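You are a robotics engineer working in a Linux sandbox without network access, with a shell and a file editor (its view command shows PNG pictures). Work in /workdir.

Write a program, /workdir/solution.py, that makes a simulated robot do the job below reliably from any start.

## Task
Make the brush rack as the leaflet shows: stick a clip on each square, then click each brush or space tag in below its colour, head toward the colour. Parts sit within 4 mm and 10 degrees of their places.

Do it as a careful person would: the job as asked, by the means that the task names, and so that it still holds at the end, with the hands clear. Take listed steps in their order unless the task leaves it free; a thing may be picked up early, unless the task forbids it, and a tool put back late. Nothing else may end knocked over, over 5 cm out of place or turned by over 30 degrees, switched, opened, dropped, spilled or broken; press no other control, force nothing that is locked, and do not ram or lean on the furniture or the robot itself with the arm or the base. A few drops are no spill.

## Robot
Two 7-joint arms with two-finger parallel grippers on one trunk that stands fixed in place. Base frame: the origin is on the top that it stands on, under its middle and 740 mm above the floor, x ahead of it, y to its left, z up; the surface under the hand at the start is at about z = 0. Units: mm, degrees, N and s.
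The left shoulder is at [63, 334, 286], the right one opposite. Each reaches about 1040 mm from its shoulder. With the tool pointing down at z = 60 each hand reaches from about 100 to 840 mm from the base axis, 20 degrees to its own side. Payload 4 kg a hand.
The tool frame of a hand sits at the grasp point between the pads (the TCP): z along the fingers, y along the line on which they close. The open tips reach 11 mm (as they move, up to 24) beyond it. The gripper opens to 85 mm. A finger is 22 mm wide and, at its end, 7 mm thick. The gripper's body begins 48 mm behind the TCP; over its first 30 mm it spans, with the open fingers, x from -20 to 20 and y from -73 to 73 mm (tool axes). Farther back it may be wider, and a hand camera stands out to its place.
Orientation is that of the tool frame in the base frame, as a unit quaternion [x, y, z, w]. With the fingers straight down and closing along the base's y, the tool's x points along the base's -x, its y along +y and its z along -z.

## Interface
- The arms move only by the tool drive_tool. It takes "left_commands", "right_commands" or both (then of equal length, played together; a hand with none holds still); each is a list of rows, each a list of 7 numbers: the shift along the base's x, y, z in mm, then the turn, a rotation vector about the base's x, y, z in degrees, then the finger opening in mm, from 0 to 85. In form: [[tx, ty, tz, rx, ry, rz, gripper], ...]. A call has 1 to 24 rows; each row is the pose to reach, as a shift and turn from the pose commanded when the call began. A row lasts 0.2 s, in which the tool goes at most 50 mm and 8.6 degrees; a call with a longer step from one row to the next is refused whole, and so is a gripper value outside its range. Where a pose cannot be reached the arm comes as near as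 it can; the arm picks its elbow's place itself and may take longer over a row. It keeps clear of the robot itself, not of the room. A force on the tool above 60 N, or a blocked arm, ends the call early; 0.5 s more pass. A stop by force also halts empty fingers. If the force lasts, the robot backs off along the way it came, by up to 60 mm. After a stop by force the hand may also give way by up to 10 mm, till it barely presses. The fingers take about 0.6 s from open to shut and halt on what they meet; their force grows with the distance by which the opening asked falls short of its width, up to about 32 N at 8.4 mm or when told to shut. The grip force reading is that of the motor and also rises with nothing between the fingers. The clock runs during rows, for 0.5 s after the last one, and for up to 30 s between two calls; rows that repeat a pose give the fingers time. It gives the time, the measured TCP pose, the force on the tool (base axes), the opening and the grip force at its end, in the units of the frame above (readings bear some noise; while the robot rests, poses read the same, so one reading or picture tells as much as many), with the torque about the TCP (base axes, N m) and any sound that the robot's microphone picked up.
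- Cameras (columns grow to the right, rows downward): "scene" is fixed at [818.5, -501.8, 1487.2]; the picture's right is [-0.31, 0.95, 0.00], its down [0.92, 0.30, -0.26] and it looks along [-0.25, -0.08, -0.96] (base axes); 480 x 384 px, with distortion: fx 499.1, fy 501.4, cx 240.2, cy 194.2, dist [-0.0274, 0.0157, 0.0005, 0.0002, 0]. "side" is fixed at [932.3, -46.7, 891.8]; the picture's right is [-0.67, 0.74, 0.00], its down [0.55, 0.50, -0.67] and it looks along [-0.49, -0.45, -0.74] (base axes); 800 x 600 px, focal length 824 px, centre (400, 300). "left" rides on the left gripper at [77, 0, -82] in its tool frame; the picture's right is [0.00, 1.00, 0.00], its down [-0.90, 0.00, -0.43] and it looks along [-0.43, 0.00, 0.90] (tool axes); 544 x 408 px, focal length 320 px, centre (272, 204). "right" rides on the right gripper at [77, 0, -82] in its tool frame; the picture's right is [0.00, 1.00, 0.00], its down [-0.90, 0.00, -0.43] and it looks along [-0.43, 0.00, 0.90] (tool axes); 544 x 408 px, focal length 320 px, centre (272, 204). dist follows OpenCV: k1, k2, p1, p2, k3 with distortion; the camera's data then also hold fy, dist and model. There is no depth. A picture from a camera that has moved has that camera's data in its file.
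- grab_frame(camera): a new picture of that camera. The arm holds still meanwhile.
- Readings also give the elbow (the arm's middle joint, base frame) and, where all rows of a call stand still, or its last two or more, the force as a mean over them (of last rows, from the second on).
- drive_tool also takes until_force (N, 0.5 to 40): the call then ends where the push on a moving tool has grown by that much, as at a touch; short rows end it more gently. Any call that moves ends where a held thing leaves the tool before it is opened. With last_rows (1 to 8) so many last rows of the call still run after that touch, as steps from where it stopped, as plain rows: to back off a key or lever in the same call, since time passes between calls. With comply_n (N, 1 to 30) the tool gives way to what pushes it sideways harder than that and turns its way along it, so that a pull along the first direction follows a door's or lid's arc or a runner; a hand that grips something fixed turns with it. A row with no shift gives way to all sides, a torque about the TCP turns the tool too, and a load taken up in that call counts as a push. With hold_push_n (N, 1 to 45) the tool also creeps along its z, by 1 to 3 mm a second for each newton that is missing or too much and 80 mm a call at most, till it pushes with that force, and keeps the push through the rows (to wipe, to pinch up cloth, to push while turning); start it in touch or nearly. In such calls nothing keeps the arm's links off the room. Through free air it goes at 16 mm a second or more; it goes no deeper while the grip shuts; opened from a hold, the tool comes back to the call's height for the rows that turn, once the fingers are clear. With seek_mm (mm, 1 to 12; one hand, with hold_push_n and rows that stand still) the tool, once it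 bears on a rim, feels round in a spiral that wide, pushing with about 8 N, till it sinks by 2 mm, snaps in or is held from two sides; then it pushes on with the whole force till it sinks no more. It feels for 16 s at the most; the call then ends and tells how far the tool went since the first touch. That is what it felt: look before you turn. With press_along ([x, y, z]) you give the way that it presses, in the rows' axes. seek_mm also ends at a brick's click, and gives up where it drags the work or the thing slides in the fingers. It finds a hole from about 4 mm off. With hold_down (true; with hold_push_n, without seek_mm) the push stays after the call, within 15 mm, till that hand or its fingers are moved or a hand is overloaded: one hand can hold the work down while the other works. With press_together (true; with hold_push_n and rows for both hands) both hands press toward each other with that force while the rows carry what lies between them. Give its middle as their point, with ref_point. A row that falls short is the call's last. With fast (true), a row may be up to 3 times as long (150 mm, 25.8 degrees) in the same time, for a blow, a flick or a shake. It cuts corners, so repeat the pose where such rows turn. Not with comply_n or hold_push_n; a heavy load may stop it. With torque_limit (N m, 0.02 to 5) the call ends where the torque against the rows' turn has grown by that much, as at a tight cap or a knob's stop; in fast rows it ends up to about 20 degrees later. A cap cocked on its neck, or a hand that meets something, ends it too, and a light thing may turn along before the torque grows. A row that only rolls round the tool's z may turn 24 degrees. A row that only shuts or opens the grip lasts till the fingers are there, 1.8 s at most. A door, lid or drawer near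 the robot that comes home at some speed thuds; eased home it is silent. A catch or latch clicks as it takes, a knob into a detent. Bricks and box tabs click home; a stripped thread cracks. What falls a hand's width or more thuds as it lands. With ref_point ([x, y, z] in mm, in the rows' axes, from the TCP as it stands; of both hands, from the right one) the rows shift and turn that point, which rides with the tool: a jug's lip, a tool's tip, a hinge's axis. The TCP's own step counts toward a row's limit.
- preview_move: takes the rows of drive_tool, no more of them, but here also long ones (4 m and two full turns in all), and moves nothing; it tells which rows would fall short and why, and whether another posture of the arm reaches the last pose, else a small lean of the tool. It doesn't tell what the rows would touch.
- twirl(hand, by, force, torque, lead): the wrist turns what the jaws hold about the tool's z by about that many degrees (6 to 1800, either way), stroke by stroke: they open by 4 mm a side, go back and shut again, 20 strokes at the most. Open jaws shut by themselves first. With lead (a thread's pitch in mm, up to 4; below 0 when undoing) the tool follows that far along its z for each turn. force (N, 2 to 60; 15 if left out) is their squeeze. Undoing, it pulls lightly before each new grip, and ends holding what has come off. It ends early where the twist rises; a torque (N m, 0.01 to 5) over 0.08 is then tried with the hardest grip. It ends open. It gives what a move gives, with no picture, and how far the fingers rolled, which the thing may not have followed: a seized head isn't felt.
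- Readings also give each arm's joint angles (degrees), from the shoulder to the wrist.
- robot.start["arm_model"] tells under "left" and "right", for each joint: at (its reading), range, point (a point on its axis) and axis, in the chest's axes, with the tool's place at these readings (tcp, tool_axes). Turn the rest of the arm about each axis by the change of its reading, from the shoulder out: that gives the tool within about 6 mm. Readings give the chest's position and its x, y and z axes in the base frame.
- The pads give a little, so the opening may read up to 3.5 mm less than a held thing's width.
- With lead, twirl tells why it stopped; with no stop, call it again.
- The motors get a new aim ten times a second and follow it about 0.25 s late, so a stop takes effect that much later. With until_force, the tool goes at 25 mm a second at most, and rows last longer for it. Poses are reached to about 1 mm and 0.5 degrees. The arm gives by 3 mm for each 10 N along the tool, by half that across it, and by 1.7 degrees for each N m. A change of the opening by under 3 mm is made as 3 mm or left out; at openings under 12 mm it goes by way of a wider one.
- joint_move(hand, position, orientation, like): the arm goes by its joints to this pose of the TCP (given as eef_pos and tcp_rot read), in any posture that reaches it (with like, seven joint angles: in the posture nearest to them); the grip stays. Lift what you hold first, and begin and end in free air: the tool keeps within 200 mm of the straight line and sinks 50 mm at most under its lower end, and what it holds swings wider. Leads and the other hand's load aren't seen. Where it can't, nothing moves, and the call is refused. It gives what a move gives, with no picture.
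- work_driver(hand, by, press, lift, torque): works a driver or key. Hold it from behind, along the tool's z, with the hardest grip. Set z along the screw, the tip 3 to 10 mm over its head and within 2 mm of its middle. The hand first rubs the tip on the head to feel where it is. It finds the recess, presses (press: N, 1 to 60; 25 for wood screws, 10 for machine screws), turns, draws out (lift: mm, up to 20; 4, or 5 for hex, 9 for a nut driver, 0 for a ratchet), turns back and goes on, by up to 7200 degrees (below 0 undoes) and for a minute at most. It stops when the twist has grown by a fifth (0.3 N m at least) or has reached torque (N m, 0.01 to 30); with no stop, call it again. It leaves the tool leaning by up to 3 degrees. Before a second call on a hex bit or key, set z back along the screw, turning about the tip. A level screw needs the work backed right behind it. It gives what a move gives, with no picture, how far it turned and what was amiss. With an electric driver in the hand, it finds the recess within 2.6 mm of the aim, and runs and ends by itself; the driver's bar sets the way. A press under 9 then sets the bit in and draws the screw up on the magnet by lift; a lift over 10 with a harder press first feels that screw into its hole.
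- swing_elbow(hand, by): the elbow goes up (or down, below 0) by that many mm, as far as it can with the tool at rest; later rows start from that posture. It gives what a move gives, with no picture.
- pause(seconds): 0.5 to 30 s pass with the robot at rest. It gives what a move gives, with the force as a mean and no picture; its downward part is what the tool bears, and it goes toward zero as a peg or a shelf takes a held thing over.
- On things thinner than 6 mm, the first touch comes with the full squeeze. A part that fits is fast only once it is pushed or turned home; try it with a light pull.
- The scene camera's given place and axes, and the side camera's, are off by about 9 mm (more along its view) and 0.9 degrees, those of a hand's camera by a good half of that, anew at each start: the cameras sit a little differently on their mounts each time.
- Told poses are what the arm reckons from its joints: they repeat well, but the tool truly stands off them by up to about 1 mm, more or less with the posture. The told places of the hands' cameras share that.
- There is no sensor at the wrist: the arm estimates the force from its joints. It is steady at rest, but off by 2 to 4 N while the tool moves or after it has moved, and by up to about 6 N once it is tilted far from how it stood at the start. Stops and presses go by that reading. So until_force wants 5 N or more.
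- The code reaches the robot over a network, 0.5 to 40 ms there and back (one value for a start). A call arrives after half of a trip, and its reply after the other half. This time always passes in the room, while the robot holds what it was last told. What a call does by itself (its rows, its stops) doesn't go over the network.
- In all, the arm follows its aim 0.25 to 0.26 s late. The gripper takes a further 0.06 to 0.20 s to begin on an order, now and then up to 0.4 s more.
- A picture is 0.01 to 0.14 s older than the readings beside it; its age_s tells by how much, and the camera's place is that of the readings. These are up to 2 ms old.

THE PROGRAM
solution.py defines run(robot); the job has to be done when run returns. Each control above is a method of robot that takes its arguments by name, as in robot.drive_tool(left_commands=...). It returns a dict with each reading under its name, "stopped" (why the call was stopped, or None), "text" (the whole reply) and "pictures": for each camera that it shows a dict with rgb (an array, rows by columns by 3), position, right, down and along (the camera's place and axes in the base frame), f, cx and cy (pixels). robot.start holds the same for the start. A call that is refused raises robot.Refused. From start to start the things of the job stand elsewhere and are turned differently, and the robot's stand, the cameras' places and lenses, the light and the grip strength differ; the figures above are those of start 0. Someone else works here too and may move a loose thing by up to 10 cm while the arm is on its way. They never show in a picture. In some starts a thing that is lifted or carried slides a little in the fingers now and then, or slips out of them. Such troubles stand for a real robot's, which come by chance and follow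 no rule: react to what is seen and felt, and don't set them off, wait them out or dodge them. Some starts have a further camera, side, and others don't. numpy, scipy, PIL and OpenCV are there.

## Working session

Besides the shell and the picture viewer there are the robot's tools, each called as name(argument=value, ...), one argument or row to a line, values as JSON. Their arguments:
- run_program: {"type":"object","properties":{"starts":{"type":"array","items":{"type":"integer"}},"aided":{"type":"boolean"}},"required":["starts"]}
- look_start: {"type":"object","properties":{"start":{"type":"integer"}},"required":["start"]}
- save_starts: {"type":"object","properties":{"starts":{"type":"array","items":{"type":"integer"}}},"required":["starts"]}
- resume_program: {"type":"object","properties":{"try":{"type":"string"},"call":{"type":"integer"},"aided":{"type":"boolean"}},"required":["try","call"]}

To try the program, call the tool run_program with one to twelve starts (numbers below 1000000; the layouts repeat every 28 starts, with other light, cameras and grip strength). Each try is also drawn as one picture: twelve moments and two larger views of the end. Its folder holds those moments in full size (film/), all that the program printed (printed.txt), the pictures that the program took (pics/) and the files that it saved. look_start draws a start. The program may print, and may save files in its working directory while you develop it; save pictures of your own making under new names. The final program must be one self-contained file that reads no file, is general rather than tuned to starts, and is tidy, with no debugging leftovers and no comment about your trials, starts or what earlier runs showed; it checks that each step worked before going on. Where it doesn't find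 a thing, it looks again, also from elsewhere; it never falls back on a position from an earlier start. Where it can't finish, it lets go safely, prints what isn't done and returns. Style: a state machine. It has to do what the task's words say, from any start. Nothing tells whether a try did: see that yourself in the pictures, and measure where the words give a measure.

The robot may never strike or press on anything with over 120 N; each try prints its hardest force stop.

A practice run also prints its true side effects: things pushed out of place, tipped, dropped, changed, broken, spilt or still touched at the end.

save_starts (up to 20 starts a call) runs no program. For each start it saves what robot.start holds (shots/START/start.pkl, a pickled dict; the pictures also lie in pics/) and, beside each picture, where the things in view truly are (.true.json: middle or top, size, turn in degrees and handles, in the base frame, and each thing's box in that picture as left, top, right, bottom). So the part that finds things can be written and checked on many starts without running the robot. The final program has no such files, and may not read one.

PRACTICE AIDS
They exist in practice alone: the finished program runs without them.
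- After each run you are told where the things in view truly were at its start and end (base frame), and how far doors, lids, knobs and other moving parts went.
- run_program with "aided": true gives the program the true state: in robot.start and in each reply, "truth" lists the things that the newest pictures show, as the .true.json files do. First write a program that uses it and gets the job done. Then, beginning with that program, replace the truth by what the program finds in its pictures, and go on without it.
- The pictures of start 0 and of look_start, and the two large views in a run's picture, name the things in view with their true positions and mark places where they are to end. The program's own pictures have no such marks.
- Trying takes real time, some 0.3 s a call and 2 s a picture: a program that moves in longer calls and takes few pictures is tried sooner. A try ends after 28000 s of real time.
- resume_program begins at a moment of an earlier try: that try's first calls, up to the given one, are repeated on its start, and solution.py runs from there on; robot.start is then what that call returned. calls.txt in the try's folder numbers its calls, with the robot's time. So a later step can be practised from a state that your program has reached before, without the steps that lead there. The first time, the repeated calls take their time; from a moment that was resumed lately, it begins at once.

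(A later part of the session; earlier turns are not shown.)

```bash
cd /workdir && cat src/a_geometry.py src/b_vision.py
```

```text
"""Builds the brush rack: a clip on every square, then every brush and tag clicked in below its colour."""
from dataclasses import dataclass, replace
from enum import Enum, auto
from functools import cached_property
from itertools import product

import cv2
import numpy as np
from scipy import ndimage
from scipy.spatial.transform import Rotation

# ---------------------------------------------------------------- geometry (mm, degrees)

X, Y, Z = np.eye(3)


def turn(vector):
    """Rotation matrix of a rotation vector in degrees."""
    return cv2.Rodrigues(np.radians(np.asarray(vector, float)))[0]


def turn_vector(matrix):
    return Rotation.from_matrix(matrix).as_rotvec(degrees=True)


def unit(v):
    return v / np.maximum(np.linalg.norm(v, axis=-1, keepdims=True), 1e-9)


def angle(a, b):
    return np.degrees(np.arccos(np.clip(unit(a) @ unit(b), -1, 1)))


def swing(a, b):
    """Rotation vector of the least turn that takes direction a to direction b."""
    return unit(np.cross(a, b)) * angle(a, b)


def heading(v):
    return np.degrees(np.arctan2(v[1], v[0]))


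def flat(v):
    return v * [1, 1, 0]


def apart(a, b):
    """Distance seen from above."""
    return np.linalg.norm(flat(a - b), axis=-1)


@dataclass
class Pose:
    R: np.ndarray
    p: np.ndarray

    def __call__(self, points):
        return np.asarray(points, float) @ self.R.T + self.p

    def __matmul__(self, other):
        return Pose(self.R @ other.R, self(other.p))

    def inverse(self):
        return Pose(self.R.T, -self.p @ self.R)

    def moved(self, shift, rotation=(0, 0, 0)):
        """Shifted, and turned about its own origin, along the outer axes."""
        return Pose(turn(rotation) @ self.R, self.p + shift)

    def near(self, other, shift, degrees):
        turned = np.degrees(np.arccos(np.clip((np.sum(self.R * other.R) - 1) / 2, -1, 1)))
        return np.linalg.norm(self.p - other.p) <= shift and turned <= degrees

    @property
    def tilt(self):
        return angle(self.R @ Z, Z)


def level_pose(position, yaw=0.0):
    return Pose(turn(Z * yaw), np.array(position, float))


def box(xs, ys, zs):
    return np.array(list(product(xs, ys, zs)), float)


# ---------------------------------------------------------------- pictures

# The hand camera in the tool frame as told; its axes are the picture's right, down and along.
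CAMERA = Pose(np.array([Y, unit(np.array([-0.903, 0, -0.43])), unit(np.array([-0.43, 0, 0.903]))]).T,
              np.array([77.0, 0.0, -81.6]))


def tip_depth(opening):
    """How far the fingertips reach beyond the TCP."""
    return np.interp(opening, [10, 22, 40, 60, 85], [24.4, 24.2, 22.6, 19.0, 11.0])


def finger_hulls(opening):
    """Convex pieces, in the tool frame, that cover the fingers and their links."""
    half, tip = opening / 2, tip_depth(opening)
    pad = np.vstack([box((-11, 11), (half, half + 7), (tip,)), box((-11, 11), (half, half + 13), (tip - 6, tip - 40))])
    link = np.vstack([box((-14, 14), (half, half + 24), (tip - 38, tip - 50)), box((-20, 20), (4, 62), (-75,))])
    return [hull * [1, side, 1] for hull in (pad, link) for side in (-1, 1)]


def fill(mask, pixels, value=1):
    hull = cv2.convexHull(np.round(np.clip(pixels, -4000, 4000) * 8).astype(np.int32))
    cv2.fillConvexPoly(mask, hull, value, shift=3)


def sample(image, pixels):
    pixels = np.asarray(pixels, np.float32)
    grid = pixels.reshape(-1, pixels.shape[-2], 2)
    values = cv2.remap(image, grid, None, cv2.INTER_LINEAR, borderMode=cv2.BORDER_REPLICATE)
    return values.reshape(pixels.shape[:-1] + image.shape[2:])


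class Optics:
    """What is learnt about the hand camera in this run: its true seat and its colour cast."""

    def __init__(self):
        self.seat = level_pose([0, 0, 0])
        self.white = np.ones(3, np.float32)


class View:
    """One picture of the hand camera."""

    def __init__(self, picture, optics, opening):
        self.picture, self.optics, self.opening = picture, optics, opening
        axes = np.array([picture["right"], picture["down"], picture["along"]], float).T
        self.told = Pose(Rotation.from_matrix(axes).as_matrix(), np.array(picture["position"], float))
        self.tool = self.told @ CAMERA.inverse()
        self.f = picture["f"]
        self.middle = np.array([picture["cx"], picture["cy"]]) - 0.5
        self.shape = picture["rgb"].shape[:2]
        self.tints = {}

    @property
    def camera(self):
        return self.told @ self.optics.seat

    def project(self, points, seat=None):
        local = (self.told @ (seat or self.optics.seat)).inverse()(points)
        return self.middle + self.f * local[..., :2] / np.maximum(local[..., 2:], 1.0)

    def ground(self, pixels, z):
        """Where the rays through these pixels meet the level z."""
        camera, slope = self.camera, (np.asarray(pixels, float) - self.middle) / self.f
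        rays = np.concatenate([slope, np.ones_like(slope[..., :1])], -1) @ camera.R.T
        return camera.p + rays * (z - camera.p[2]) / np.minimum(rays[..., 2:], -1e-3)

    def scale(self, point):
        """Pixels for each mm at this point."""
        return self.f / max(self.camera.inverse()(point)[2], 20.0)

    def shows(self, points):
        return sample(self.clear, self.project(np.atleast_2d(points))) > 0.99

    @cached_property
    def clear(self):
        """1 where the fingers hide nothing."""
        hidden = np.zeros(self.shape, np.uint8)
        for hull in finger_hulls(self.opening):
            fill(hidden, self.project(self.tool(hull)))
        hidden[[0, -1]] = hidden[:, [0, -1]] = 1
        return 1 - cv2.dilate(hidden, np.ones((5, 5), np.uint8)).astype(np.float32)

    @cached_property
    def rgb(self):
        return cv2.GaussianBlur(self.picture["rgb"].astype(np.float32), (0, 0), 0.7) / self.optics.white

    @cached_property
    def light(self):
        return np.log(self.rgb.mean(-1) + 12)

    @cached_property
    def chroma(self):
        """Colour without brightness: its direction is the hue, its length the saturation."""
        opponents = np.array([[1, 0], [-0.5, 0.866], [-0.5, -0.866]], np.float32)
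        return self.rgb @ opponents / (self.rgb.max(-1, keepdims=True) + 12)

    @cached_property
    def saturation(self):
        return np.linalg.norm(self.chroma, axis=-1)

    @cached_property
    def structure(self):
        """Products (xx, xy, yy) of the gradients of brightness and colour."""
        channels = np.dstack([self.light, 2.5 * cv2.GaussianBlur(self.chroma, (0, 0), 0.6)])
        dy, dx = np.gradient(channels, axis=(0, 1))
        return np.dstack([(dx * dx).sum(-1), (dx * dy).sum(-1), (dy * dy).sum(-1)])

    def tint(self, colour):
        """About 1 where the picture has this colour, 0 where it is grey or of another hue."""
        key = tuple(colour)
        if key not in self.tints:
            u, v = colour / (colour @ colour)
            across = np.maximum(abs(self.chroma @ np.float32([-v, u])) - 0.1, 0)
            self.tints[key] = np.clip(self.chroma @ np.float32([u, v]) - 2 * across, 0, 1.1)
        return self.tints[key]


# ---------------------------------------------------------------- fitting models to edges

@dataclass
class Matches:
    """Model points, each with the line in the picture on which it was seen."""
    view: View
    points: np.ndarray
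    pixels: np.ndarray
    normals: np.ndarray
    weights: np.ndarray

    def misses(self, pose, seat=None):
        return np.sum((self.view.project(pose(self.points), seat) - self.pixels) * self.normals, -1)


def seek(view, pose, points, normals, response, reach):
    """Looks along each normal for the peak of response(pixels, normals), which runs from 0 to 1."""
    steps = np.arange(-np.ceil(reach) - 0.5, np.ceil(reach) + 1, 0.5)
    pixels = view.project(pose(points))
    strength = response(pixels[:, None] + normals[:, None] * steps[:, None], normals)
    rows = np.arange(len(points))
    best = 1 + np.argmax((strength * np.exp(-0.3 * (steps / reach) ** 2))[:, 1:-1], 1)
    before, peak, after = (strength[rows, best + i] for i in (-1, 0, 1))
    finer = np.clip(0.5 * (after - before) / np.maximum(2 * peak - before - after, 1e-6), -1, 1)
    return Matches(view, points, pixels + normals * (steps[best] + finer / 2)[:, None], normals, np.maximum(peak, 0))


def soften(strength, half):
    strength = np.maximum(strength, 0)
    return strength / (strength + half)


def falling(image, half):
    """Response to a drop of this image along the normal."""
    def response(pixels, normals):
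        return soften(sample(image, pixels - normals[:, None]) - sample(image, pixels + normals[:, None]), half)
    return response


def dark_line(image):
    def response(pixels, normals):
        sides = np.minimum(*(sample(image, pixels + side * normals[:, None]) for side in (-2.5, 2.5)))
        return soften(sides - sample(image, pixels), 0.08)
    return response


def least_change(misses, weights, spread, slack):
    """The change, about as large as spread, that best cancels misses(change); misses over slack count less."""
    spread = np.asarray(spread, float)
    start = misses(np.zeros(len(spread)))
    slopes = np.array([(misses(step * 0.02) - start) / 0.02 for step in np.eye(len(spread))]).T * spread
    change = np.zeros(len(spread))
    for widen in (8, 4, 2, 1, 1):
        trust = weights / (1 + ((start + slopes @ change) / (slack * widen)) ** 2)
        change = -np.linalg.solve((slopes.T * trust) @ slopes + np.eye(len(spread)), (slopes.T * trust) @ start)
    return change * spread


def adjust(pose, matches, spread, slack=0.7):
    """The pose moved onto its matches; spread limits its shifts and turns along the base's axes."""
    if not matches:
        return pose
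    change = least_change(lambda d: np.concatenate([m.misses(pose.moved(d[:3], d[3:])) for m in matches]),
                          np.concatenate([m.weights for m in matches]), spread, slack)
    return pose.moved(change[:3], change[3:])


# ---------------------------------------------------------------- the frame

# The frame's origin is the middle of its board; x runs from the colours to the squares, y along their rows.
TABLE_Z, MAT_Z, BOARD_Z, RIM_Z = 0.0, 8.0, 17.0, 22.0
FRAME_HALF, BOARD_HALF = np.array([119.0, 203.0, 0]), np.array([102.1, 186.1, 0])
SLOTS, PITCH = 8, 45.0
SLOT_Y = PITCH * (np.arange(SLOTS) - (SLOTS - 1) / 2)
SWATCHES, SQUARES = box((-89.1,), SLOT_Y, (0,)), box((-22.0,), SLOT_Y, (0,))
SWATCH_HALF, SQUARE_HALF = np.array([7.0, 17.0, 0]), np.array([12.2, 12.2, 0])
ON_THE_LEVEL = (20, 20, 0, 0, 0, 10)


def within(frame, points, half):
    """Which of these points lie over the rectangle of this half size round the frame's middle."""
    return np.all(abs(frame.inverse()(points))[..., :2] < half[:2], -1)


def colour_spots(view):
    """Middles and colours of the coloured patches that have the shape of a swatch."""
    count, labels, stats, _ = cv2.connectedComponentsWithStats(
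        ((view.saturation > 0.2) & (view.rgb.max(-1) > 60)).astype(np.uint8), connectivity=4)
    spots = []
    for label in range(1, count):
        if not 80 < stats[label, cv2.CC_STAT_AREA] < 8000:
            continue
        inside = labels == label
        pixels = np.argwhere(inside)[:, ::-1]
        (x, y), sides, _ = cv2.minAreaRect(view.ground(pixels, BOARD_Z)[:, :2].astype(np.float32))
        if abs(min(sides) - 14) < 4 and abs(max(sides) - 34) < 4.5:
            spots.append((np.array([x, y, BOARD_Z]), np.median(view.chroma[inside], 0)))
    return spots


def discover_frame(view):
    """The frame's pose and its colours in their order, if the picture shows the whole row of them."""
    spots = colour_spots(view)
    for (first, _), (last, _) in product(spots, repeat=2):
        if abs(apart(first, last) / (PITCH * (SLOTS - 1)) - 1) > 0.07:
            continue
        row = [min(spots, key=lambda s: apart(s[0], at)) for at in np.linspace(first, last, SLOTS)]
        if apart(np.array([s[0] for s in row]), np.linspace(first, last, SLOTS)).max() > 4:
            continue
        yaw = heading(last - first) - 90
        pose = level_pose((first + last) / 2 - turn(Z * yaw) @ SWATCHES.mean(0), yaw)
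        board, rim = (np.median(sample(view.light, view.project(pose(SWATCHES + X * d)))) for d in (21, -21))
        if board > rim + 0.3:
            return pose, np.array([s[1] for s in row])
    return None


def spot_matches(view, colours):
    """The swatches in a picture, told apart by their colours."""
    found = [(np.argmin(np.linalg.norm(colours - colour, axis=1)), at) for at, colour in colour_spots(view)]
    if len(found) < 3:
        return []
    points, pixels = SWATCHES[[i for i, _ in found]], view.project([at for _, at in found])
    return [Matches(view, points, pixels, np.tile(n, (len(found), 1)), np.ones(len(found))) for n in np.eye(2)]


def frame_matches(view, pose, reach, bare=False):
    """The outlines of the swatches and the board, and of the squares too while they are bare."""
    outlines = [(SWATCHES, SWATCH_HALF, np.linspace(-0.6, 0.6, 5), falling(view.saturation, 0.15)),
                (np.zeros((1, 3)), BOARD_HALF, np.linspace(-0.9, 0.9, 30), falling(view.rgb.mean(-1), 25))]
    if bare:
        outlines.append((SQUARES, SQUARE_HALF, np.linspace(-0.6, 0.6, 5), dark_line(view.light)))
    matches = []
    for middles, half, stations, response in outlines:
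        sides = [(n, n + np.cross(Z, n) * t) for n in (X, Y, -X, -Y) for t in stations]
        outward, border = np.array(sides).transpose(1, 0, 2)
        points, normals = (middles[:, None] + border * half).reshape(-1, 3), np.tile(outward, (len(middles), 1))
        seen = view.shows(pose(points - 2 * normals)) & view.shows(pose(points + 2 * normals))
        if seen.any():
            normals = unit(view.project(pose(points + normals)) - view.project(pose(points)))
            matches.append(seek(view, pose, points[seen], normals[seen], response, reach))
    return matches


def track_frame(view, pose):
    """The frame's pose as this picture shows it, or None if that is far from the given one."""
    for reach in (7, 4, 2):
        pose = adjust(pose, frame_matches(view, pose, reach), (1, 1, 0, 0, 0, 0.5))
    agreed = [np.mean((abs(m.misses(pose)) < 1.5) & (m.weights > 0.35))
              for m in frame_matches(view, pose, 3) if len(m.points) > 10]
    return pose if min(agreed, default=0) > 0.4 else None


def refind_frame(view, pose, colours):
    """The frame's pose after it was pushed away from the given one, or None."""
    steps = np.arange(-150, 151, 3.0)
    shifts, inside = box(steps, steps, (0,)), box((-4,), (-13, 0, 13), (0,))
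    outside = np.array([(-4, -21, 0), (-11, 0, 0), (-4, 21, 0)])
    tries = []
    for yaw in range(-45, 46):
        turned = pose.moved(0, Z * yaw)
        scores = sum(sign * sample(view.tint(colour), view.project(turned(swatch + points)[:, None] + shifts)).sum(0)
                     for swatch, colour in zip(SWATCHES, colours) for sign, points in ((1, inside), (-1, outside)))
        tries.append((scores.max(), turned.moved(shifts[scores.argmax()])))
    return track_frame(view, max(tries, key=lambda t: t[0])[1])


def board_white(view, pose):
    board = sample(view.rgb, view.project(pose(box((-60, 10, 30, 50), SLOT_Y, (0,)))))
    return np.median(board / board.mean(1, keepdims=True), 0) * view.optics.white


def calibrate(optics, views, pose, colours):
    """Finds the camera's seat and the bare frame's pose together; gives the pose, or None if the views disagree."""
    def improve(pose, matches, slack):
        def misses(d):
            return np.concatenate([m.misses(pose.moved(d[:3], d[3:6]), optics.seat.moved(d[6:9], d[9:]))
                                   for m in matches])
        change = least_change(misses, np.concatenate([m.weights for m in matches]),
                              ON_THE_LEVEL + (4, 4, 8, 0.6, 0.6, 0.6), slack)
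        optics.seat = optics.seat.moved(change[6:9], change[9:])
        return pose.moved(change[:3], change[3:6])

    spots = [m for view in views for m in spot_matches(view, colours)]
    if len(spots) < 6:
        return None
    for slack in (5, 1.5, 1.5):
        pose = improve(pose, spots, slack)
    for reach in (5, 3, 2):
        pose = improve(pose, [m for view in views for m in frame_matches(view, pose, reach, bare=True)], 0.7)
    tracked = [track_frame(view, pose) for view in views]
    return pose if all(other and other.near(pose, 1.5, 0.7) for other in tracked) else None
```

```bash
cd /workdir && cat src/c_parts.py src/d_arm.py
```

```text
# ---------------------------------------------------------------- the parts

# A part's origin is the point of its underside that belongs on the middle of its square, and its axes then lie
# along the frame's: x runs from head to tail, or along a clip's channel.

@dataclass(eq=False)
class Shape:
    """Convex pieces as (points, layer from below, shade); two pieces of one shade show no edge between them."""
    name: str
    pieces: list

    @cached_property
    def points(self):
        return np.vstack([piece[0] for piece in self.pieces])

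    @cached_property
    def cloud(self):
        """Points all through the shape, about 3 mm apart."""
        chords = np.vstack([self.points] + [np.linspace(points[:, None], points[None], 9).reshape(-1, 3)
                                            for points, _, _ in self.pieces])
        return chords[np.unique(np.round(chords / 3) @ (1, 1e3, 1e6), return_index=True)[1]]

    @cached_property
    def middle(self):
        return np.array([(self.points[:, 0].min() + self.points[:, 0].max()) / 2, 0, 6])


def ring(middle, first, second):
    around = np.linspace(0, 2 * np.pi, 20, endpoint=False)[:, None]
    return np.array(middle) + np.cos(around) * first + np.sin(around) * second


def stem(*sections):
    """Ovals (x, half width, half height) round the axis of a handle."""
    return np.vstack([ring((x, 0, AXIS_Z), Y * wide, Z * high) for x, wide, high in sections])


def stack(x, *sections):
    """Level ovals (z, half length, half width) over one another."""
    return np.vstack([ring((x, 0, z), X * long, Y * wide) for z, long, wide in sections])


def prong(*corners):
    return np.array([(x, y, z) for x in (-5, 5) for y, z in corners], float)


PLAIN, COLOURED = 0, 1
AXIS_Z = 5.5
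CLIP = Shape("clip", [(box((-11, 11), (-11, 11), (1.2, 2.5)), 0, 1)] + [
    (piece * [1, side, 1], 1, 3 + side) for side in (-1, 1) for piece in (
        prong((4, 2.5), (6.6, 2.5), (4, 8.5), (6.6, 8.5)), prong((4, 8.5), (6.6, 8.5), (6.1, 13.7), (7, 13.5)))])
BRUSH = Shape("brush", [
    (stem((92.6, 1.5, 1), (91, 3.8, 2.4), (87.7, 5.5, 3.4), (77.7, 8.4, 5.2), (67.7, 9.7, 6), (57.7, 10.1, 6.2),
          (47.7, 9.6, 5.9), (37.7, 8.2, 5.2), (27.7, 6, 4)), 0, COLOURED),
    (stem((27.7, 6, 4), (17.7, 4.2, 3.1)), 0, COLOURED),
    (stem((17.7, 4.2, 3.1), (5, 3.4, 2.6)), 0, COLOURED),
    (stem((5, 3.4, 2.6), (-24, 3.4, 2.6)), 0, COLOURED),
    (stack(-38.7, (0, 7, 4.5), (2.5, 14.5, 9.3), (5.3, 18, 12), (8.6, 17.4, 11.5)), 0, COLOURED),
    (np.vstack([box((39.3, 83), (-3.6, 3.6), (9.5,)), box((50, 68), (-3.6, 3.6), (10.5,))]), 1, PLAIN),
    (stack(-38.7, (8.6, 16.7, 11), (18.7, 18, 12.1)), 1, PLAIN),
    (stack(-38.7, (18.7, 18, 12.1), (20.8, 16.6, 11.2), (24, 7, 4.5)), 2, COLOURED)])
TAG = Shape("space tag", [
    (np.vstack([box((12.7, 56), (-11.2, 11.2), (1, 10)), box((13.7, 55), (-10.2, 10.2), (0, 11))]), 0, COLOURED),
    (box((-15, 14), (-3.4, 3.4), (3.3, 7.8)), 0, COLOURED),
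    (stack(-21, (0, 8.6, 8.6), (8.4, 8.6, 8.6)), 0, COLOURED),
    (box((17.2, 51.7), (-7.7, 7.7), (11,)), 1, PLAIN)])


class Drawing:
    """A shape as one view would show it."""
    FINE, MARGIN = 2, 10

    def __init__(self, shape, pose, view):
        self.shape, self.view = shape, view
        self.pixels = [view.project(pose(piece[0])) for piece in shape.pieces]
        everything, size = np.vstack(self.pixels), np.array(view.shape[::-1])
        self.low = np.clip(everything.min(0) - self.MARGIN, 0, size - 2).astype(int)
        self.high = np.clip(everything.max(0) + self.MARGIN, self.low + 1, size).astype(int)
        self.shades = np.array([PLAIN] + [piece[2] for piece in shape.pieces])
        self.labels = np.zeros((self.high - self.low)[::-1] * self.FINE, np.uint8)
        eye = pose.inverse()(view.camera.p)
        above = np.sign(eye[2] - AXIS_Z)
        order = [(above * layer, -np.linalg.norm(points.mean(0) - eye)) for points, layer, _ in shape.pieces]
        for i in sorted(range(len(order)), key=order.__getitem__):
            fill(self.labels, self._fine(self.pixels[i]), i + 1)

    def _fine(self, pixels):
        return (pixels - self.low + 0.5) * self.FINE - 0.5

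    def _label(self, pixels):
        at = np.clip(np.round(self._fine(pixels)), 0, np.array(self.labels.shape[::-1]) - 1).astype(int)
        return self.labels[at[:, 1], at[:, 0]]

    def crop(self, image):
        return image[self.low[1]:self.high[1], self.low[0]:self.high[0]]

    @property
    def coloured(self):
        return self.shades[self.labels[::self.FINE, ::self.FINE]] == COLOURED

    def edges(self):
        """Points of the shape on its visible edges, with the picture's normals toward the lower shade."""
        rows = []
        for i, ((points, _, _), pixels) in enumerate(zip(self.shape.pieces, self.pixels)):
            hull = cv2.convexHull(pixels.astype(np.float32), returnPoints=False)[:, 0]
            corners = np.hstack([points, pixels])[hull]
            sides = np.roll(corners, -1, 0) - corners
            ends = np.concatenate([[0], np.cumsum(np.linalg.norm(sides[:, 3:], axis=1))])
            along = np.interp(np.arange(1, ends[-1], max(2.5, ends[-1] / 150)), ends, np.arange(len(ends)))
            side = np.minimum(along.astype(int), len(hull) - 1)
            rows.append(np.hstack([corners[side] + sides[side] * (along - side)[:, None],
                                   unit(sides[side][:, [4, 3]] * [1, -1]), np.full((len(side), 1), i + 1)]))
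        points, pixels, normals, label = np.hsplit(np.vstack(rows), [3, 5, 7])
        if not len(points):
            return points, normals
        inner, outer = self._label(pixels - normals * 0.8), self._label(pixels + normals * 1.3)
        drop = np.sign(self.shades[inner] - self.shades[outer])
        seen = (inner == label[:, 0]) & (drop != 0) & (sample(self.view.clear, pixels) > 0.99)
        return points[seen], (normals * drop[:, None])[seen]


def edge_matches(shape, pose, views, response, reach):
    matches = []
    for view in views:
        points, normals = Drawing(shape, pose, view).edges()
        if len(points):
            matches.append(seek(view, pose, points, normals, response(view), reach))
    return matches


def refine(shape, pose, views, response, reaches, spread):
    for reach in reaches:
        pose = adjust(pose, edge_matches(shape, pose, views, response, reach), spread, max(0.7, reach / 4))
    return pose


def any_edge(view):
    """Response to a change of brightness or colour along the normal, less the change across it."""
    def response(pixels, normals):
        xx, xy, yy = np.moveaxis(sample(view.structure, pixels), -1, 0)
        u, v = normals[:, None, 0], normals[:, None, 1]
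        along = np.maximum(xx * u * u + 2 * xy * u * v + yy * v * v, 0)
        return soften(np.sqrt(along) - np.sqrt(np.maximum(xx + yy - along, 0)), 0.04)
    return response


def colour_edge(colour):
    return lambda view: falling(view.tint(colour), 0.2)


# ---------------------------------------------------------------- finding the parts

ANY_WAY = (10, 10, 5, 12, 12, 12)


@dataclass
class Sighting:
    shape: Shape
    pose: Pose
    score: float
    colour: int = None  # the slot whose colour it has; None for a clip

    @property
    def middle(self):
        return self.pose(self.shape.middle)

    @property
    def cloud(self):
        return self.pose(self.shape.cloud)


def resting(shape, rotation, middle, level):
    """The shape so turned, with its middle over this point and its lowest point on this level."""
    lowest = (shape.points @ rotation[2]).min()
    return Pose(rotation, flat(middle - rotation @ shape.middle) + Z * (level - min(lowest, 0)))


def settle(shape, pose, views, response):
    """Lays a pose that is all but flat on the table, mat or board quite flat on it."""
    level = min((TABLE_Z, MAT_Z, BOARD_Z), key=lambda z: abs(z - pose.p[2]))
    laid = resting(shape, turn(Z * heading(pose.R @ X)), pose(shape.middle), level)
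    laid.p[2] = level
    if pose.tilt > 7 or abs(pose(shape.points * X)[:, 2] - level).max() > 2.5:
        return pose
    return refine(shape, laid, views, response, (2, 2), ON_THE_LEVEL)


def overlap(shape, pose, views, colour):
    """How well the shape's coloured patches cover those in the pictures, from 0 to 1."""
    both, either = 0, 1
    for view in views:
        drawing = Drawing(shape, pose, view)
        near = cv2.dilate((drawing.labels[::2, ::2] > 0).astype(np.uint8), np.ones((17, 17), np.uint8))
        counted = (near > 0) & (drawing.crop(view.clear) > 0)
        drawn, seen = drawing.coloured[counted], drawing.crop(view.tint(colour))[counted] > 0.55
        both, either = both + np.sum(drawn & seen), either + np.sum(drawn | seen)
    return both / either


def colour_streaks(view, colour, swatch, level):
    """Middle, direction and length of each long patch of this colour, other than its swatch."""
    mask = ((view.tint(colour) > 0.62) & (view.clear > 0)).astype(np.uint8)
    fill(mask, view.project(swatch), 0)
    count, labels = cv2.connectedComponents(cv2.dilate(cv2.medianBlur(mask, 3), np.ones((11, 11), np.uint8)))
    streaks = []
    for label in np.flatnonzero(np.bincount(labels[mask > 0], minlength=count)[1:] > 120) + 1:
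        points = view.ground(np.argwhere((labels == label) & (mask > 0))[:, ::-1], level + AXIS_Z)
        mean = points.mean(0)
        direction = np.linalg.eigh(np.cov(points.T))[1][:, 2]
        low, high = np.percentile((points - mean) @ direction, (0.3, 99.7))
        if 45 < high - low < 230:
            streaks.append((mean + direction * (low + high) / 2, direction, high - low))
    return streaks


def fit_coloured(views, colour, streak, rolls):
    """The brush or tag that best explains a streak."""
    middle, direction, length = streak
    response, tries = colour_edge(colour), []
    shapes = [shape for shape, fits in ((BRUSH, length > 90), (TAG, length < 125)) if fits]
    spread = ANY_WAY if len(views) > 1 else (10, 10, 0.3, 1, 1, 12)
    for shape, end, roll in product(shapes, (0, 180), rolls):
        pose = resting(shape, turn(Z * (heading(direction) + end)) @ turn(X * roll), middle, middle[2] - AXIS_Z)
        pose = refine(shape, pose, views, response, (16, 8, 4), spread)
        tries.append(Sighting(shape, pose, overlap(shape, pose, views, colour)))
    for best in sorted(tries, key=lambda s: -s.score)[:4]:
        best.pose = refine(best.shape, best.pose, views, response, (4, 3, 2), spread)
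        best.score = overlap(best.shape, best.pose, views, colour)
    best = max(tries, key=lambda s: s.score)
    return Sighting(best.shape, settle(best.shape, best.pose, views, response), best.score)


def median_blur(image, size, low, high):
    coded = np.clip((image - low) * 255 / (high - low), 0, 255).astype(np.uint8)
    planes = [cv2.medianBlur(plane, size) for plane in cv2.split(coded)]
    return low + cv2.merge(planes).astype(np.float32) * (high - low) / 255


def clip_spots(view):
    """Colourless patches as large as a clip that stand out all round, each with how clearly it does."""
    centre = view.ground(view.middle, MAT_Z + 3)
    steps = np.arange(-330, 331, 2.0)
    grid = centre + np.dstack(np.meshgrid(steps, steps, 0.0))
    pixels = view.project(grid)
    clear, light, chroma = (sample(image, pixels) for image in (view.clear, view.light, view.chroma))
    near_light, far_light = (median_blur(light, size, 3, 5.6) for size in (9, 5))
    near_chroma, far_chroma = (median_blur(chroma, size, -0.3, 0.3) for size in (9, 5))
    contrasts = []
    for step in np.round(ring((0, 0, 0), X * 10, Y * 10)[:, :2]).astype(int):
        darker = near_light - np.roll(far_light, step, (0, 1))
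        other = np.linalg.norm(np.roll(far_chroma, step, (0, 1)) - near_chroma, axis=-1)
        contrasts.append(np.maximum(darker, 2.2 * other))
    stained = cv2.dilate(np.linalg.norm(chroma, axis=-1), cv2.getStructuringElement(cv2.MORPH_ELLIPSE, (9, 9)))
    score = np.maximum(np.sort(contrasts, 0)[3] - np.maximum(stained - 0.12, 0) * 3, 0)
    score = cv2.GaussianBlur(score, (0, 0), 1.5) * (near_light > np.log(75)) * ndimage.minimum_filter(clear, 9)
    peaks = (score == ndimage.maximum_filter(score, 13)) & (score > 0.06)
    return list(zip(grid[peaks], score[peaks]))


def stances(tilt, step, period=360):
    return [turn(Z * yaw) @ turn(tilt) for yaw in range(0, period, step)]


UPRIGHT = stances((0, 0, 0), 10, 180)
ASLANT = [rotation for way in range(0, 180, 45) for rotation in stances(turn(Z * way) @ X * 22, 15)]
CHANCE = 0.17
FALLEN = stances(X * 107, 15) + stances(Y * 115, 15) + stances(X * 180, 15, 180)


def edge_score(pose, views):
    """How much of a clip's edges the pictures show beyond chance: about 0 for none, 0.5 for all."""
    scores = []
    for view in views:
        points, normals = Drawing(CLIP, pose, view).edges()
        found = any_edge(view)(view.project(pose(points))[:, None], normals) if len(points) else CHANCE
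        scores.append(np.sum(found - CHANCE) / view.scale(pose.p) / 64)
    return np.mean(scores)


def scan_clip(view, rotations, near, places):
    """For each of these rotations, how well a clip's edges match with the clip at each of these places."""
    shifts = view.project(places + Z * 5) - view.project(near + Z * 5)
    reach = int(min(abs(shifts).max(), 150)) + 2
    half = reach + int(22 * view.scale(near))
    corner = np.round(view.project(near + Z * 5)) - half
    window = corner + np.mgrid[:2 * half + 1, :2 * half + 1][::-1].transpose(1, 2, 0)
    maps = []
    for normal in ring((0, 0, 0), X, Y)[:10, :2]:
        strength = any_edge(view)(window, np.tile(np.float32(normal), (len(window), 1)))
        maps.append(cv2.dilate(strength * sample(view.clear, window), np.ones((3, 3), np.uint8)))
    scores = []
    for rotation in rotations:
        pose = resting(CLIP, rotation, near, near[2])
        points, normals = Drawing(CLIP, pose, view).edges()
        total = np.zeros((2 * reach + 1, 2 * reach + 1), np.float32)
        starts = np.clip(np.round(view.project(pose(points)) - corner) - reach, 0, 2 * (half - reach)).astype(int)
        for (u, v), way in zip(starts, np.round(heading(normals.T) / 18).astype(int) % 10):
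            total += maps[way][v:v + len(total), u:u + len(total)]
        scores.append((sample(total, shifts + reach) - 1.3 * CHANCE * len(points)) / view.scale(near))
    return np.array(scores)


def fit_clip(views, near, radius, levels, rotations=UPRIGHT + ASLANT + FALLEN):
    """The clip that best explains the edges within this radius."""
    near, steps = flat(near) + Z * np.mean(levels), np.arange(-radius, radius + 0.1, 0.7)
    places = flat(near) + box(steps, steps, levels)
    scores = sum(scan_clip(view, rotations, near, places) for view in views)
    spread = (3, 3, 3, 8, 8, 8) if len(views) > 1 else (3, 3, 0.2, 1, 1, 8)
    tries = []
    for i in np.argsort(-scores.max(1))[:8]:
        place = places[scores[i].argmax()]
        pose = refine(CLIP, resting(CLIP, rotations[i], place, place[2]), views, any_edge, (3, 2, 1.5, 1.5), spread)
        tries.append(Sighting(CLIP, pose, edge_score(pose, views)))
    best = max(tries, key=lambda s: s.score)
    return Sighting(CLIP, settle(CLIP, best.pose, views, any_edge), best.score)


# ---------------------------------------------------------------- the arm

DOWN = turn(X * 180)  # fingers straight down, the camera on the side toward +x
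CAMERA_DOWN = -25.5  # the lean at which the camera looks straight down
SAFE_Z = 60.0  # the fingers and their load travel above this
WIDE_OPEN = 85.0
ROW_SHIFT, ROW_TURN, ROWS_A_CALL = 42.0, 8.2, 24
TOUCH_FORCE = 7.0


class Mishap(Exception):
    """A step didn't go as it should."""


def fingertips(opening):
    outer = opening / 2 + 7
    return box((-11, 11), (-outer, outer), (tip_depth(opening),))


def route(along, pace):
    """Poses along(0..1), so many that no row is too long."""
    for count in range(1, 150):
        poses = [along(t) for t in np.linspace(0, 1, count + 1)]
        if all(a.near(b, pace, ROW_TURN) for a, b in zip(poses, poses[1:])):
            return poses[1:]
    raise Mishap("the way is too long")


def line(start, goal, pace):
    shift, rotation = goal.p - start.p, turn_vector(goal.R @ start.R.T)
    return route(lambda t: start.moved(shift * t, rotation * t), pace)


class Arm:
    """The right arm with its gripper and camera. It keeps track of the pose that is commanded."""

    def __init__(self, robot):
        self.robot, self.reply, self.optics = robot, robot.start, Optics()
        model = robot.start["arm_model"]["right"]
        chest = Pose(np.array(robot.start["chest axes"], float).T, np.array(robot.start["chest position"], float))
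        joints = chest([*model["point"], model["tcp"]])
        self.shoulder = flat(joints[0]) + Z * joints[1][2]
        self.upper_arm, self.forearm, self.hand = np.linalg.norm(np.diff(joints[1::2], axis=0), axis=1)
        self.pose, self.opening = self.measured, WIDE_OPEN
        self.load = None  # the points of a held part, in the tool frame
        self.snapped = False

    @property
    def measured(self):
        rotation = Rotation.from_quat(self.reply["right_tcp_rot"]).as_matrix()
        return Pose(rotation, np.array(self.reply["right_eef_pos"], float))

    @property
    def width(self):
        return self.reply["right_gripper_width"]

    @property
    def holding(self):
        return self.load is not None and self.width > 3

    def polar(self, pose):
        """Azimuth, radius and height about the shoulder, then the tool's sideways lean, inward lean and spin."""
        azimuth = heading(pose.p - self.shoulder)
        local = turn(-Z * azimuth) @ pose.R @ DOWN.T
        lean = swing(Z, local @ Z)
        return np.array([azimuth, apart(pose.p, self.shoulder), pose.p[2], *lean[:2], heading(turn(-lean) @ local @ X)])

    def cartesian(self, azimuth, radius, z, side, lean, spin):
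        around = turn(Z * azimuth)
        return Pose(around @ turn((side, lean, 0)) @ turn(Z * spin) @ DOWN,
                    flat(self.shoulder) + around @ (radius, 0, z))

    def reaches(self, pose):
        """Whether elbow and wrist stay well within their ranges."""
        wrist = pose(-Z * self.hand) - self.shoulder
        far, out = np.linalg.norm(wrist), wrist @ unit(flat(pose.p - self.shoulder))
        if not 262 < far < self.upper_arm + self.forearm - 8 or out < 130:
            return False
        opened = np.arccos((self.upper_arm ** 2 + far ** 2 - self.forearm ** 2) / (2 * self.upper_arm * far))
        raised = np.arcsin(wrist[2] / far) + opened
        elbow = self.upper_arm * (unit(flat(wrist)) * np.cos(raised) + Z * np.sin(raised))
        return angle(wrist - elbow, pose.R @ Z) < 110 and abs(self.polar(pose)[5]) < 150

    def headroom(self, pose, opening):
        """How far the fingers and their load are below the height for travel."""
        points = fingertips(opening) if self.load is None else np.vstack([fingertips(self.width), self.load])
        return max(SAFE_Z - pose(points)[:, 2].min(), 0)

    def lifted(self, pose):
        return pose.moved(Z * self.headroom(pose, self.opening))

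    def drive(self, path, **options):
        """Follows these poses, a row each; tells whether it got to the last."""
        for first in range(0, len(path), ROWS_A_CALL):
            poses = path[first:first + ROWS_A_CALL]
            rows = [[*(pose.p - self.pose.p), *turn_vector(pose.R @ self.pose.R.T), self.opening] for pose in poses]
            self.reply = self.robot.drive_tool(right_commands=np.array(rows).tolist(), **options)
            self.snapped |= any("heard" in text and "snap" in text for text in self.reply["text"].splitlines())
            cut_short = self.reply["stopped"] or "out of reach" in self.reply["text"]
            self.pose = self.measured if cut_short else poses[-1]
            if self.load is not None and not self.holding:
                raise Mishap("the part slipped out of the fingers")
            if cut_short:
                return False
        return True

    def rise(self):
        """Straight up to the height for travel, gently at first."""
        for _ in range(3):
            height = self.headroom(self.pose, self.opening)
            if height < 1.5:
                return
            clear = self.pose.moved(Z * min(height, 14))
            self.drive(line(self.pose, clear, 5) + line(clear, self.pose.moved(Z * height), 25))

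    def travel(self, goal, opening):
        """Swings round the shoulder to this pose, or to above it if it lies lower than is safe."""
        self.rise()
        self.opening = opening
        for _ in range(4):
            start, end = self.polar(self.pose), self.polar(self.lifted(goal))
            path = route(lambda t: self.lifted(self.cartesian(*(start + (end - start) * t))), ROW_SHIFT)
            self.drive(line(self.pose, self.lifted(self.pose), ROW_SHIFT) + path)
            trust = 0.3 if self.measured.near(self.pose, 2, 1) else 1
            self.pose = self.pose.moved(trust * (self.measured.p - self.pose.p),
                                        trust * turn_vector(self.measured.R @ self.pose.R.T))
            if self.pose.near(path[-1], 2, 1):
                return
        raise Mishap("the arm didn't get where it was sent")

    def lower(self, goal):
        """Goes straight to this pose, slowly at last, unless it touches something; gives the way that is left."""
        slow = goal.moved(unit(self.pose.p - goal.p) * min(14, np.linalg.norm(self.pose.p - goal.p)))
        self.drive(line(self.pose, slow, 5) + line(slow, goal, 1.8), until_force=TOUCH_FORCE)
        return np.linalg.norm(self.pose.p - goal.p)

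    def grip(self, opening):
        if opening > 0:
            self.load = None
        self.opening = opening
        self.drive([self.pose] * 2)

    def press(self, force, enough=lambda: False):
        """Pushes down from just over a thing, a little at a time; tells whether the force was reached."""
        unloaded = self.reply["right_contact_force"][2]
        for _ in range(int(4 + force / 2.2)):
            self.drive([self.pose.moved(-Z * 1.5)])
            if enough() or self.reply["right_contact_force"][2] - unloaded > force:
                return True
        return False

    def view(self):
        return View(self.robot.grab_frame(camera="right")["pictures"]["right"], self.optics, self.width)
```

```bash
cd /workdir && cat src/e_bench.py src/f_plan.py
```

```text
# ---------------------------------------------------------------- what lies on the bench

HAND = np.vstack([box((-20, 20), (-68, 68), (-70,)), box((-45, 100), (-38, 38), (-78, -130))])  # body and camera
GROUND_STEP = 5.0
GROUND = np.dstack(np.meshgrid(np.arange(-120, 211, GROUND_STEP), np.arange(-420, 421, GROUND_STEP), 0.0))
ALL_ROLLS = (0, 45, -45, 90, -90, 135, -135, 180)
LIKELY = {CLIP: 0.22, BRUSH: 0.3, TAG: 0.3}  # scores from afar that are worth a close look
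CLEAR = {CLIP: 0.33, BRUSH: 0.45, TAG: 0.45}  # scores from afar that leave little doubt
CONFIRMED = {CLIP: 0.17, BRUSH: 0.55, TAG: 0.55}  # scores from close by


class Bench:
    """What is known of the frame, the parts and the free room round them."""

    def __init__(self, frame, colours, column):
        self.frame, self.colours, self.column = frame, colours, column
        self.home = frame  # the mat and the leaflet stay where they are if the frame is pushed
        self.leads = []  # where loose parts seem to lie
        self.doubts = []  # where a part was sought or gripped in vain
        self.fitted = {}  # (slot, colour) -> the part that is fast there, in the frame's axes
        self.ground = frame(GROUND) + Z * (MAT_Z - BOARD_Z)
        self.bare = np.zeros(GROUND.shape[:2], bool)

    def streaks(self, view, colour, level):
        swatch = self.frame(SWATCHES[colour] + box((-1, 1), (-1, 1), (0,)) * (SWATCH_HALF + 2))
        return colour_streaks(view, self.colours[colour], swatch, level)

    def note(self, view):
        """Takes in what a picture from high up shows."""
        pixels = view.project(self.ground)
        grey = sample(cv2.GaussianBlur(view.saturation, (0, 0), 2), pixels) < 0.2
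        self.bare = np.where(sample(view.clear, pixels) > 0.99, grey, self.bare)
        for place, contrast in clip_spots(view):
            lead = fit_clip([view], place, 5, (MAT_Z,), UPRIGHT)
            self.add(replace(lead, score=lead.score + contrast / 2))
        for colour in range(SLOTS):
            for streak in self.streaks(view, colour, MAT_Z) if (colour, colour) not in self.fitted else ():
                self.add(replace(fit_coloured([view], self.colours[colour], streak, (0, 90, -90, 180)), colour=colour))

    def add(self, lead):
        """Keeps the best of the leads that may be one thing."""
        spread = 16 if lead.shape is CLIP else 50
        lead.score *= 0.7 ** sum(d.colour == lead.colour and apart(d.middle, lead.middle) < 12 for d in self.doubts)
        same = [other for other in self.leads + self.fast()
                if other.colour == lead.colour and apart(other.middle, lead.middle) < spread]
        if lead.score > max([LIKELY[lead.shape] * 0.6] + [other.score for other in same]):
            self.leads = [other for other in self.leads if not any(other is s for s in same)] + [lead]

    def fast(self):
        return [replace(part, pose=self.frame @ part.pose, score=np.inf) for part in self.fitted.values()]

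    def best_lead(self, colour):
        return max((lead for lead in self.leads if lead.colour == colour), key=lambda lead: lead.score, default=None)

    def examine(self, views, lead):
        """The part near this lead as close pictures show it, or None."""
        on_rack = within(self.frame, lead.middle, FRAME_HALF)
        if lead.colour is None:
            found = [fit_clip(views, lead.middle, 9, (17, 20, 23, 27, 31) if on_rack else (0, 2, 4, 6, 8))]
        else:
            found = [fit_coloured(views, self.colours[lead.colour], streak, ALL_ROLLS) for view in views
                     for streak in self.streaks(view, lead.colour, BOARD_Z + 8 if on_rack else MAT_Z)
                     if apart(streak[0], lead.middle) < 70]
        found = [replace(part, colour=lead.colour) for part in found if part.score > CONFIRMED[part.shape]]
        return max(found, key=lambda part: part.score, default=None)

    def follow(self, views, part, spread):
        """The part fitted to these pictures, starting from where it is thought to be; None if it isn't there."""
        if part.colour is None:
            pose = refine(CLIP, part.pose, views, any_edge, (4, 3, 2, 2), spread)
            score = edge_score(pose, views)
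        else:
            colour = self.colours[part.colour]
            pose = refine(part.shape, part.pose, views, colour_edge(colour), (14, 8, 4, 3, 2), spread)
            score = overlap(part.shape, pose, views, colour)
        return replace(part, pose=pose, score=score) if score > CONFIRMED[part.shape] else None

    def obstacles(self):
        things = [lead for lead in self.leads + self.fast() if lead.score > CLEAR[lead.shape]]
        return np.vstack([np.zeros((0, 3))] + [thing.cloud for thing in things])

    def level(self, points, views, least):
        """The height of the surface under these points."""
        on_mat = np.any([sample(v.saturation, v.project(flat(points) + Z * MAT_Z)) < 0.2 for v in views], 0)
        return np.select([within(self.frame, points, BOARD_HALF - 1), within(self.frame, points, FRAME_HALF + 1),
                          on_mat], [BOARD_Z, RIM_Z, MAT_Z], least)

    def has_room_for(self, tool):
        """Whether the hand's body keeps clear of the parts, the arm's column and the leaflet behind the frame."""
        body = tool(HAND)
        back, aside, _ = self.home.inverse()(body).T
        too_low = body[:, 2] < np.where(within(self.frame, body, FRAME_HALF), 50, 36)
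        at_leaflet = (back < -165 - 0.5 * body[:, 2]) & (abs(aside) < 300)
        return not np.any(too_low | at_leaflet | (apart(body, self.column) < 75))

    def elbow_room(self):
        """A function that tells how far points lie inside the bare, free part of the mat."""
        def cells(points):
            return (self.home.inverse()(points) - GROUND[0, 0])[..., :2] / GROUND_STEP

        free = self.bare & ~within(self.frame, self.ground, FRAME_HALF)
        columns, rows = np.clip(np.round(cells(self.obstacles())), 0, np.array(free.shape[::-1]) - 1).astype(int).T
        free[rows, columns] = free[[0, -1]] = free[:, [0, -1]] = False
        room = ndimage.distance_transform_edt(free).astype(np.float32) * GROUND_STEP
        return lambda points: sample(room, cells(points))


# ---------------------------------------------------------------- gripping and putting down

@dataclass
class Hold:
    """Where a part can be pinched: the fingertips best pass the point by bite, and must pass it by least."""
    point: tuple
    axis: np.ndarray
    width: float
    bite: float
    least: float
    cost: float


# Only the first hold of each shape suits the rack; the others serve to fetch a part that lies badly.
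HOLDS = {
    CLIP: [Hold((0, 0, 9), X, 10, 4.4, -1, 0), Hold((0, 0, 9), Y, 13.5, 4.4, -1, 6),
           Hold((0, 0, 1.3), X, 22, 3, 1, 10), Hold((0, 0, 1.3), Y, 22, 3, 1, 10)],
    BRUSH: [Hold((47.7, 0, AXIS_Z), Y, 19.5, 4.2, 1.8, 0), Hold((-38.7, 0, 10), Y, 24, 6, -1, 15),
            Hold((47.7, 0, AXIS_Z), Z, 12, 6, 1.5, 5), Hold((-38.7, 0, 12), Z, 24, 6, 1, 20),
            Hold((-38.7, 0, 15), X, 36, 4, 0, 30)],
    TAG: [Hold((34, 0, AXIS_Z), Y, 22.4, 4, -1, 0), Hold((-21, 0, 4.2), Y, 17.2, 2.8, -0.5, 25),
          Hold((34, 0, AXIS_Z), Z, 11, 4, -4, 5)]}
SYMMETRIES = {CLIP: (0, 180), BRUSH: (0,), TAG: (0,)}
TIP_CLEARANCE = 1.2
DETOUR_COST, HOPELESS_COST = 25, 450


@dataclass
class Grasp:
    shape: Shape
    hold: Hold
    tool: Pose
    opening: float
    held: Pose  # the part in the tool frame, once the fingers have squared it up
    direct: bool = False  # good enough to go straight to the rack

    @property
    def hover(self):
        """Drawn back along the fingers to the height for travel."""
        forward = self.tool.R @ Z
        return self.tool.moved(forward * (SAFE_Z - self.tool(fingertips(self.opening))[:, 2].min()) / forward[2])


def squared_up(held, hold):
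    """Closing fingers turn the hold's axis onto theirs and push its point between them."""
    axis = held.R @ hold.axis
    rotation = turn(swing(axis, Y * np.sign(axis[1]))) @ held.R
    return Pose(rotation, held(hold.point) * (1, 0, 1) - rotation @ hold.point)


def placing(arm, grasp, target):
    """The tool's pose that brings the held part to the target with the wrist least wound up, or None."""
    tools = [target @ level_pose((0, 0, 0), yaw) @ grasp.held.inverse() for yaw in SYMMETRIES[grasp.shape]]
    return min(filter(arm.reaches, tools), key=lambda tool: abs(arm.polar(tool)[5]), default=None)


def righting(grasp):
    """The tool's pose over the origin that lets the part go on the mat as upright and low as may be, with its cost."""
    upright = grasp.held.R.T
    lean, options = swing(-Z, upright @ Z), []
    for limit in (55, 45, 35, 25, 15):
        tool = Pose(turn(-unit(lean) * max(np.linalg.norm(lean) - limit, 0)) @ upright, np.zeros(3))
        part = tool @ grasp.held
        height = max(MAT_Z - part(grasp.shape.points)[:, 2].min(), MAT_Z - part.p[2],
                     MAT_Z + TIP_CLEARANCE - tool(fingertips(grasp.hold.width + 10))[:, 2].min(),
                     37 - tool(HAND)[:, 2].min())
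        middle = part(grasp.shape.middle)
        fall = height + middle[2] - grasp.shape.middle[2] - MAT_Z
        cost = max(part.tilt - 8, 0) + 0.5 * fall + 0.1 * angle(tool.R @ Z, -Z)
        options.append((tool.moved(Z * height - flat(middle)), cost))
    return min(options, key=lambda option: option[1])


def attitudes(part):
    """Ways to set the fingers on a part, as (cost, hold, the tool's rotation, its pitch), the plainest first."""
    ways = []
    for hold in HOLDS[part.shape]:
        axis = part.pose.R @ hold.axis
        for flip, twist, roll in product((0, 180), (0, -15, 15, -30, 30), range(-35, 36, 5)):
            rolled = turn(Z * (heading(axis) + 90 + flip + twist)) @ DOWN @ turn(X * roll)
            askew = np.degrees(np.arccos(min(abs(axis @ rolled @ Y), 1)))
            for pitch in range(-45, 46, 5) if askew < 36 else ():
                cost = hold.cost + 0.8 * askew + 0.4 * np.hypot(roll, pitch)
                ways.append((cost, hold, rolled @ turn(Y * pitch), pitch))
    return sorted(ways, key=lambda way: way[0])


def fit_fingers(part, hold, rotation, pitch, obstacles, level):
    """The deepest grasp in this attitude that touches nothing else, with a cost for what its bite lacks."""
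    axis, point = part.pose.R @ hold.axis @ rotation, part.pose(hold.point)
    opening = hold.width / abs(axis[1]) + 22 * abs(axis[0] / axis[1]) + 12
    tips = Pose(rotation, point + rotation @ X * np.clip(pitch / 2, -7.5, 7.5))
    own, others = squared_up(tips.inverse() @ part.pose, hold)(part.shape.cloud), tips.inverse()(obstacles)
    in_the_way = np.vstack([own[abs(own[:, 1]) > hold.width / 2 + 1.5], others])
    in_the_way = in_the_way[np.all(abs(in_the_way[:, :2]) < (12.5, opening / 2 + 9), 1)]
    corners = tips(flat(fingertips(opening)))
    uneven = hold.width / 2 * abs(axis[2])
    bite = min(hold.bite + uneven, in_the_way[:, 2].min(initial=np.inf) - 1.5,
               np.min(corners[:, 2] - level(corners) - TIP_CLEARANCE) / -rotation[2, 2])
    tool = tips.moved(rotation @ Z * (bite - tip_depth(hold.width)))
    cost = 5 * (hold.bite + uneven - bite) + 30 * max(hold.least + uneven - bite, 0)
    return Grasp(part.shape, hold, tool, opening, squared_up(tool.inverse() @ part.pose, hold)), cost


def plan_grasp(arm, bench, part, views, target, failed):
    """The best way to take this part that isn't like one that failed, or None."""
    obstacles = bench.obstacles()
    obstacles = obstacles[apart(obstacles, part.middle) < 130]
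    floor = MAT_Z if part.cloud[:, 2].min() > MAT_Z - 3 else TABLE_Z
    best, lowest = None, HOPELESS_COST
    for cost, hold, rotation, pitch in attitudes(part):
        if cost >= lowest:
            break
        grasp, lack = fit_fingers(part, hold, rotation, pitch, obstacles, lambda at: bench.level(at, views, floor))
        poses = grasp.tool, grasp.hover, grasp.tool.moved(Z * SAFE_Z)
        if cost + lack > min(lowest, 280) or not all(arm.reaches(pose) and bench.has_room_for(pose) for pose in poses):
            continue
        grasp.direct = cost + part.pose.tilt < 1 and lack < 5 and placing(arm, grasp, target) is not None
        cost += lack + 0.02 * abs(arm.polar(grasp.tool)[5])
        cost += 0 if grasp.direct else DETOUR_COST + righting(grasp)[1]
        cost += 20 * sum(tool.near(grasp.tool, 15, 12) for tool in failed)
        if cost < lowest:
            best, lowest = grasp, cost
    return best


def plan_berth(arm, bench, grasp):
    """The tool's pose for laying the held part on the mat, where it has room and can be taken well; or None."""
    over_origin, _ = righting(grasp)
    outline = np.vstack([grasp.held(grasp.shape.cloud[::12]), fingertips(grasp.hold.width + 24) - Z * 20])
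    places, room = flat(bench.ground[::2, ::2].reshape(-1, 3)), bench.elbow_room()
    places = places[(abs(apart(places, arm.shoulder) - 490) < 160) & (room(places) > 15)]
    options = []
    for yaw in range(0, 360, 15) if len(places) else ():
        tool = level_pose((0, 0, 0), yaw) @ over_origin
        outward = unit(flat(places - arm.shoulder)) @ (tool @ grasp.held).R @ X
        merit = (np.minimum(room(places[:, None] + tool(outline)).min(1), 30) + 8 * np.minimum(outward + 0.5, 0)
                 - 0.01 * apart(places, arm.pose.p) - 0.01 * angle(tool.R @ X, arm.pose.R @ X))
        options += zip(merit, [tool] * len(places), places)
    for _, tool, place in sorted(options, key=lambda option: -option[0]):
        tool = tool.moved(place)
        if arm.reaches(tool) and arm.reaches(arm.lifted(tool)) and bench.has_room_for(tool):
            return tool
    return None
```

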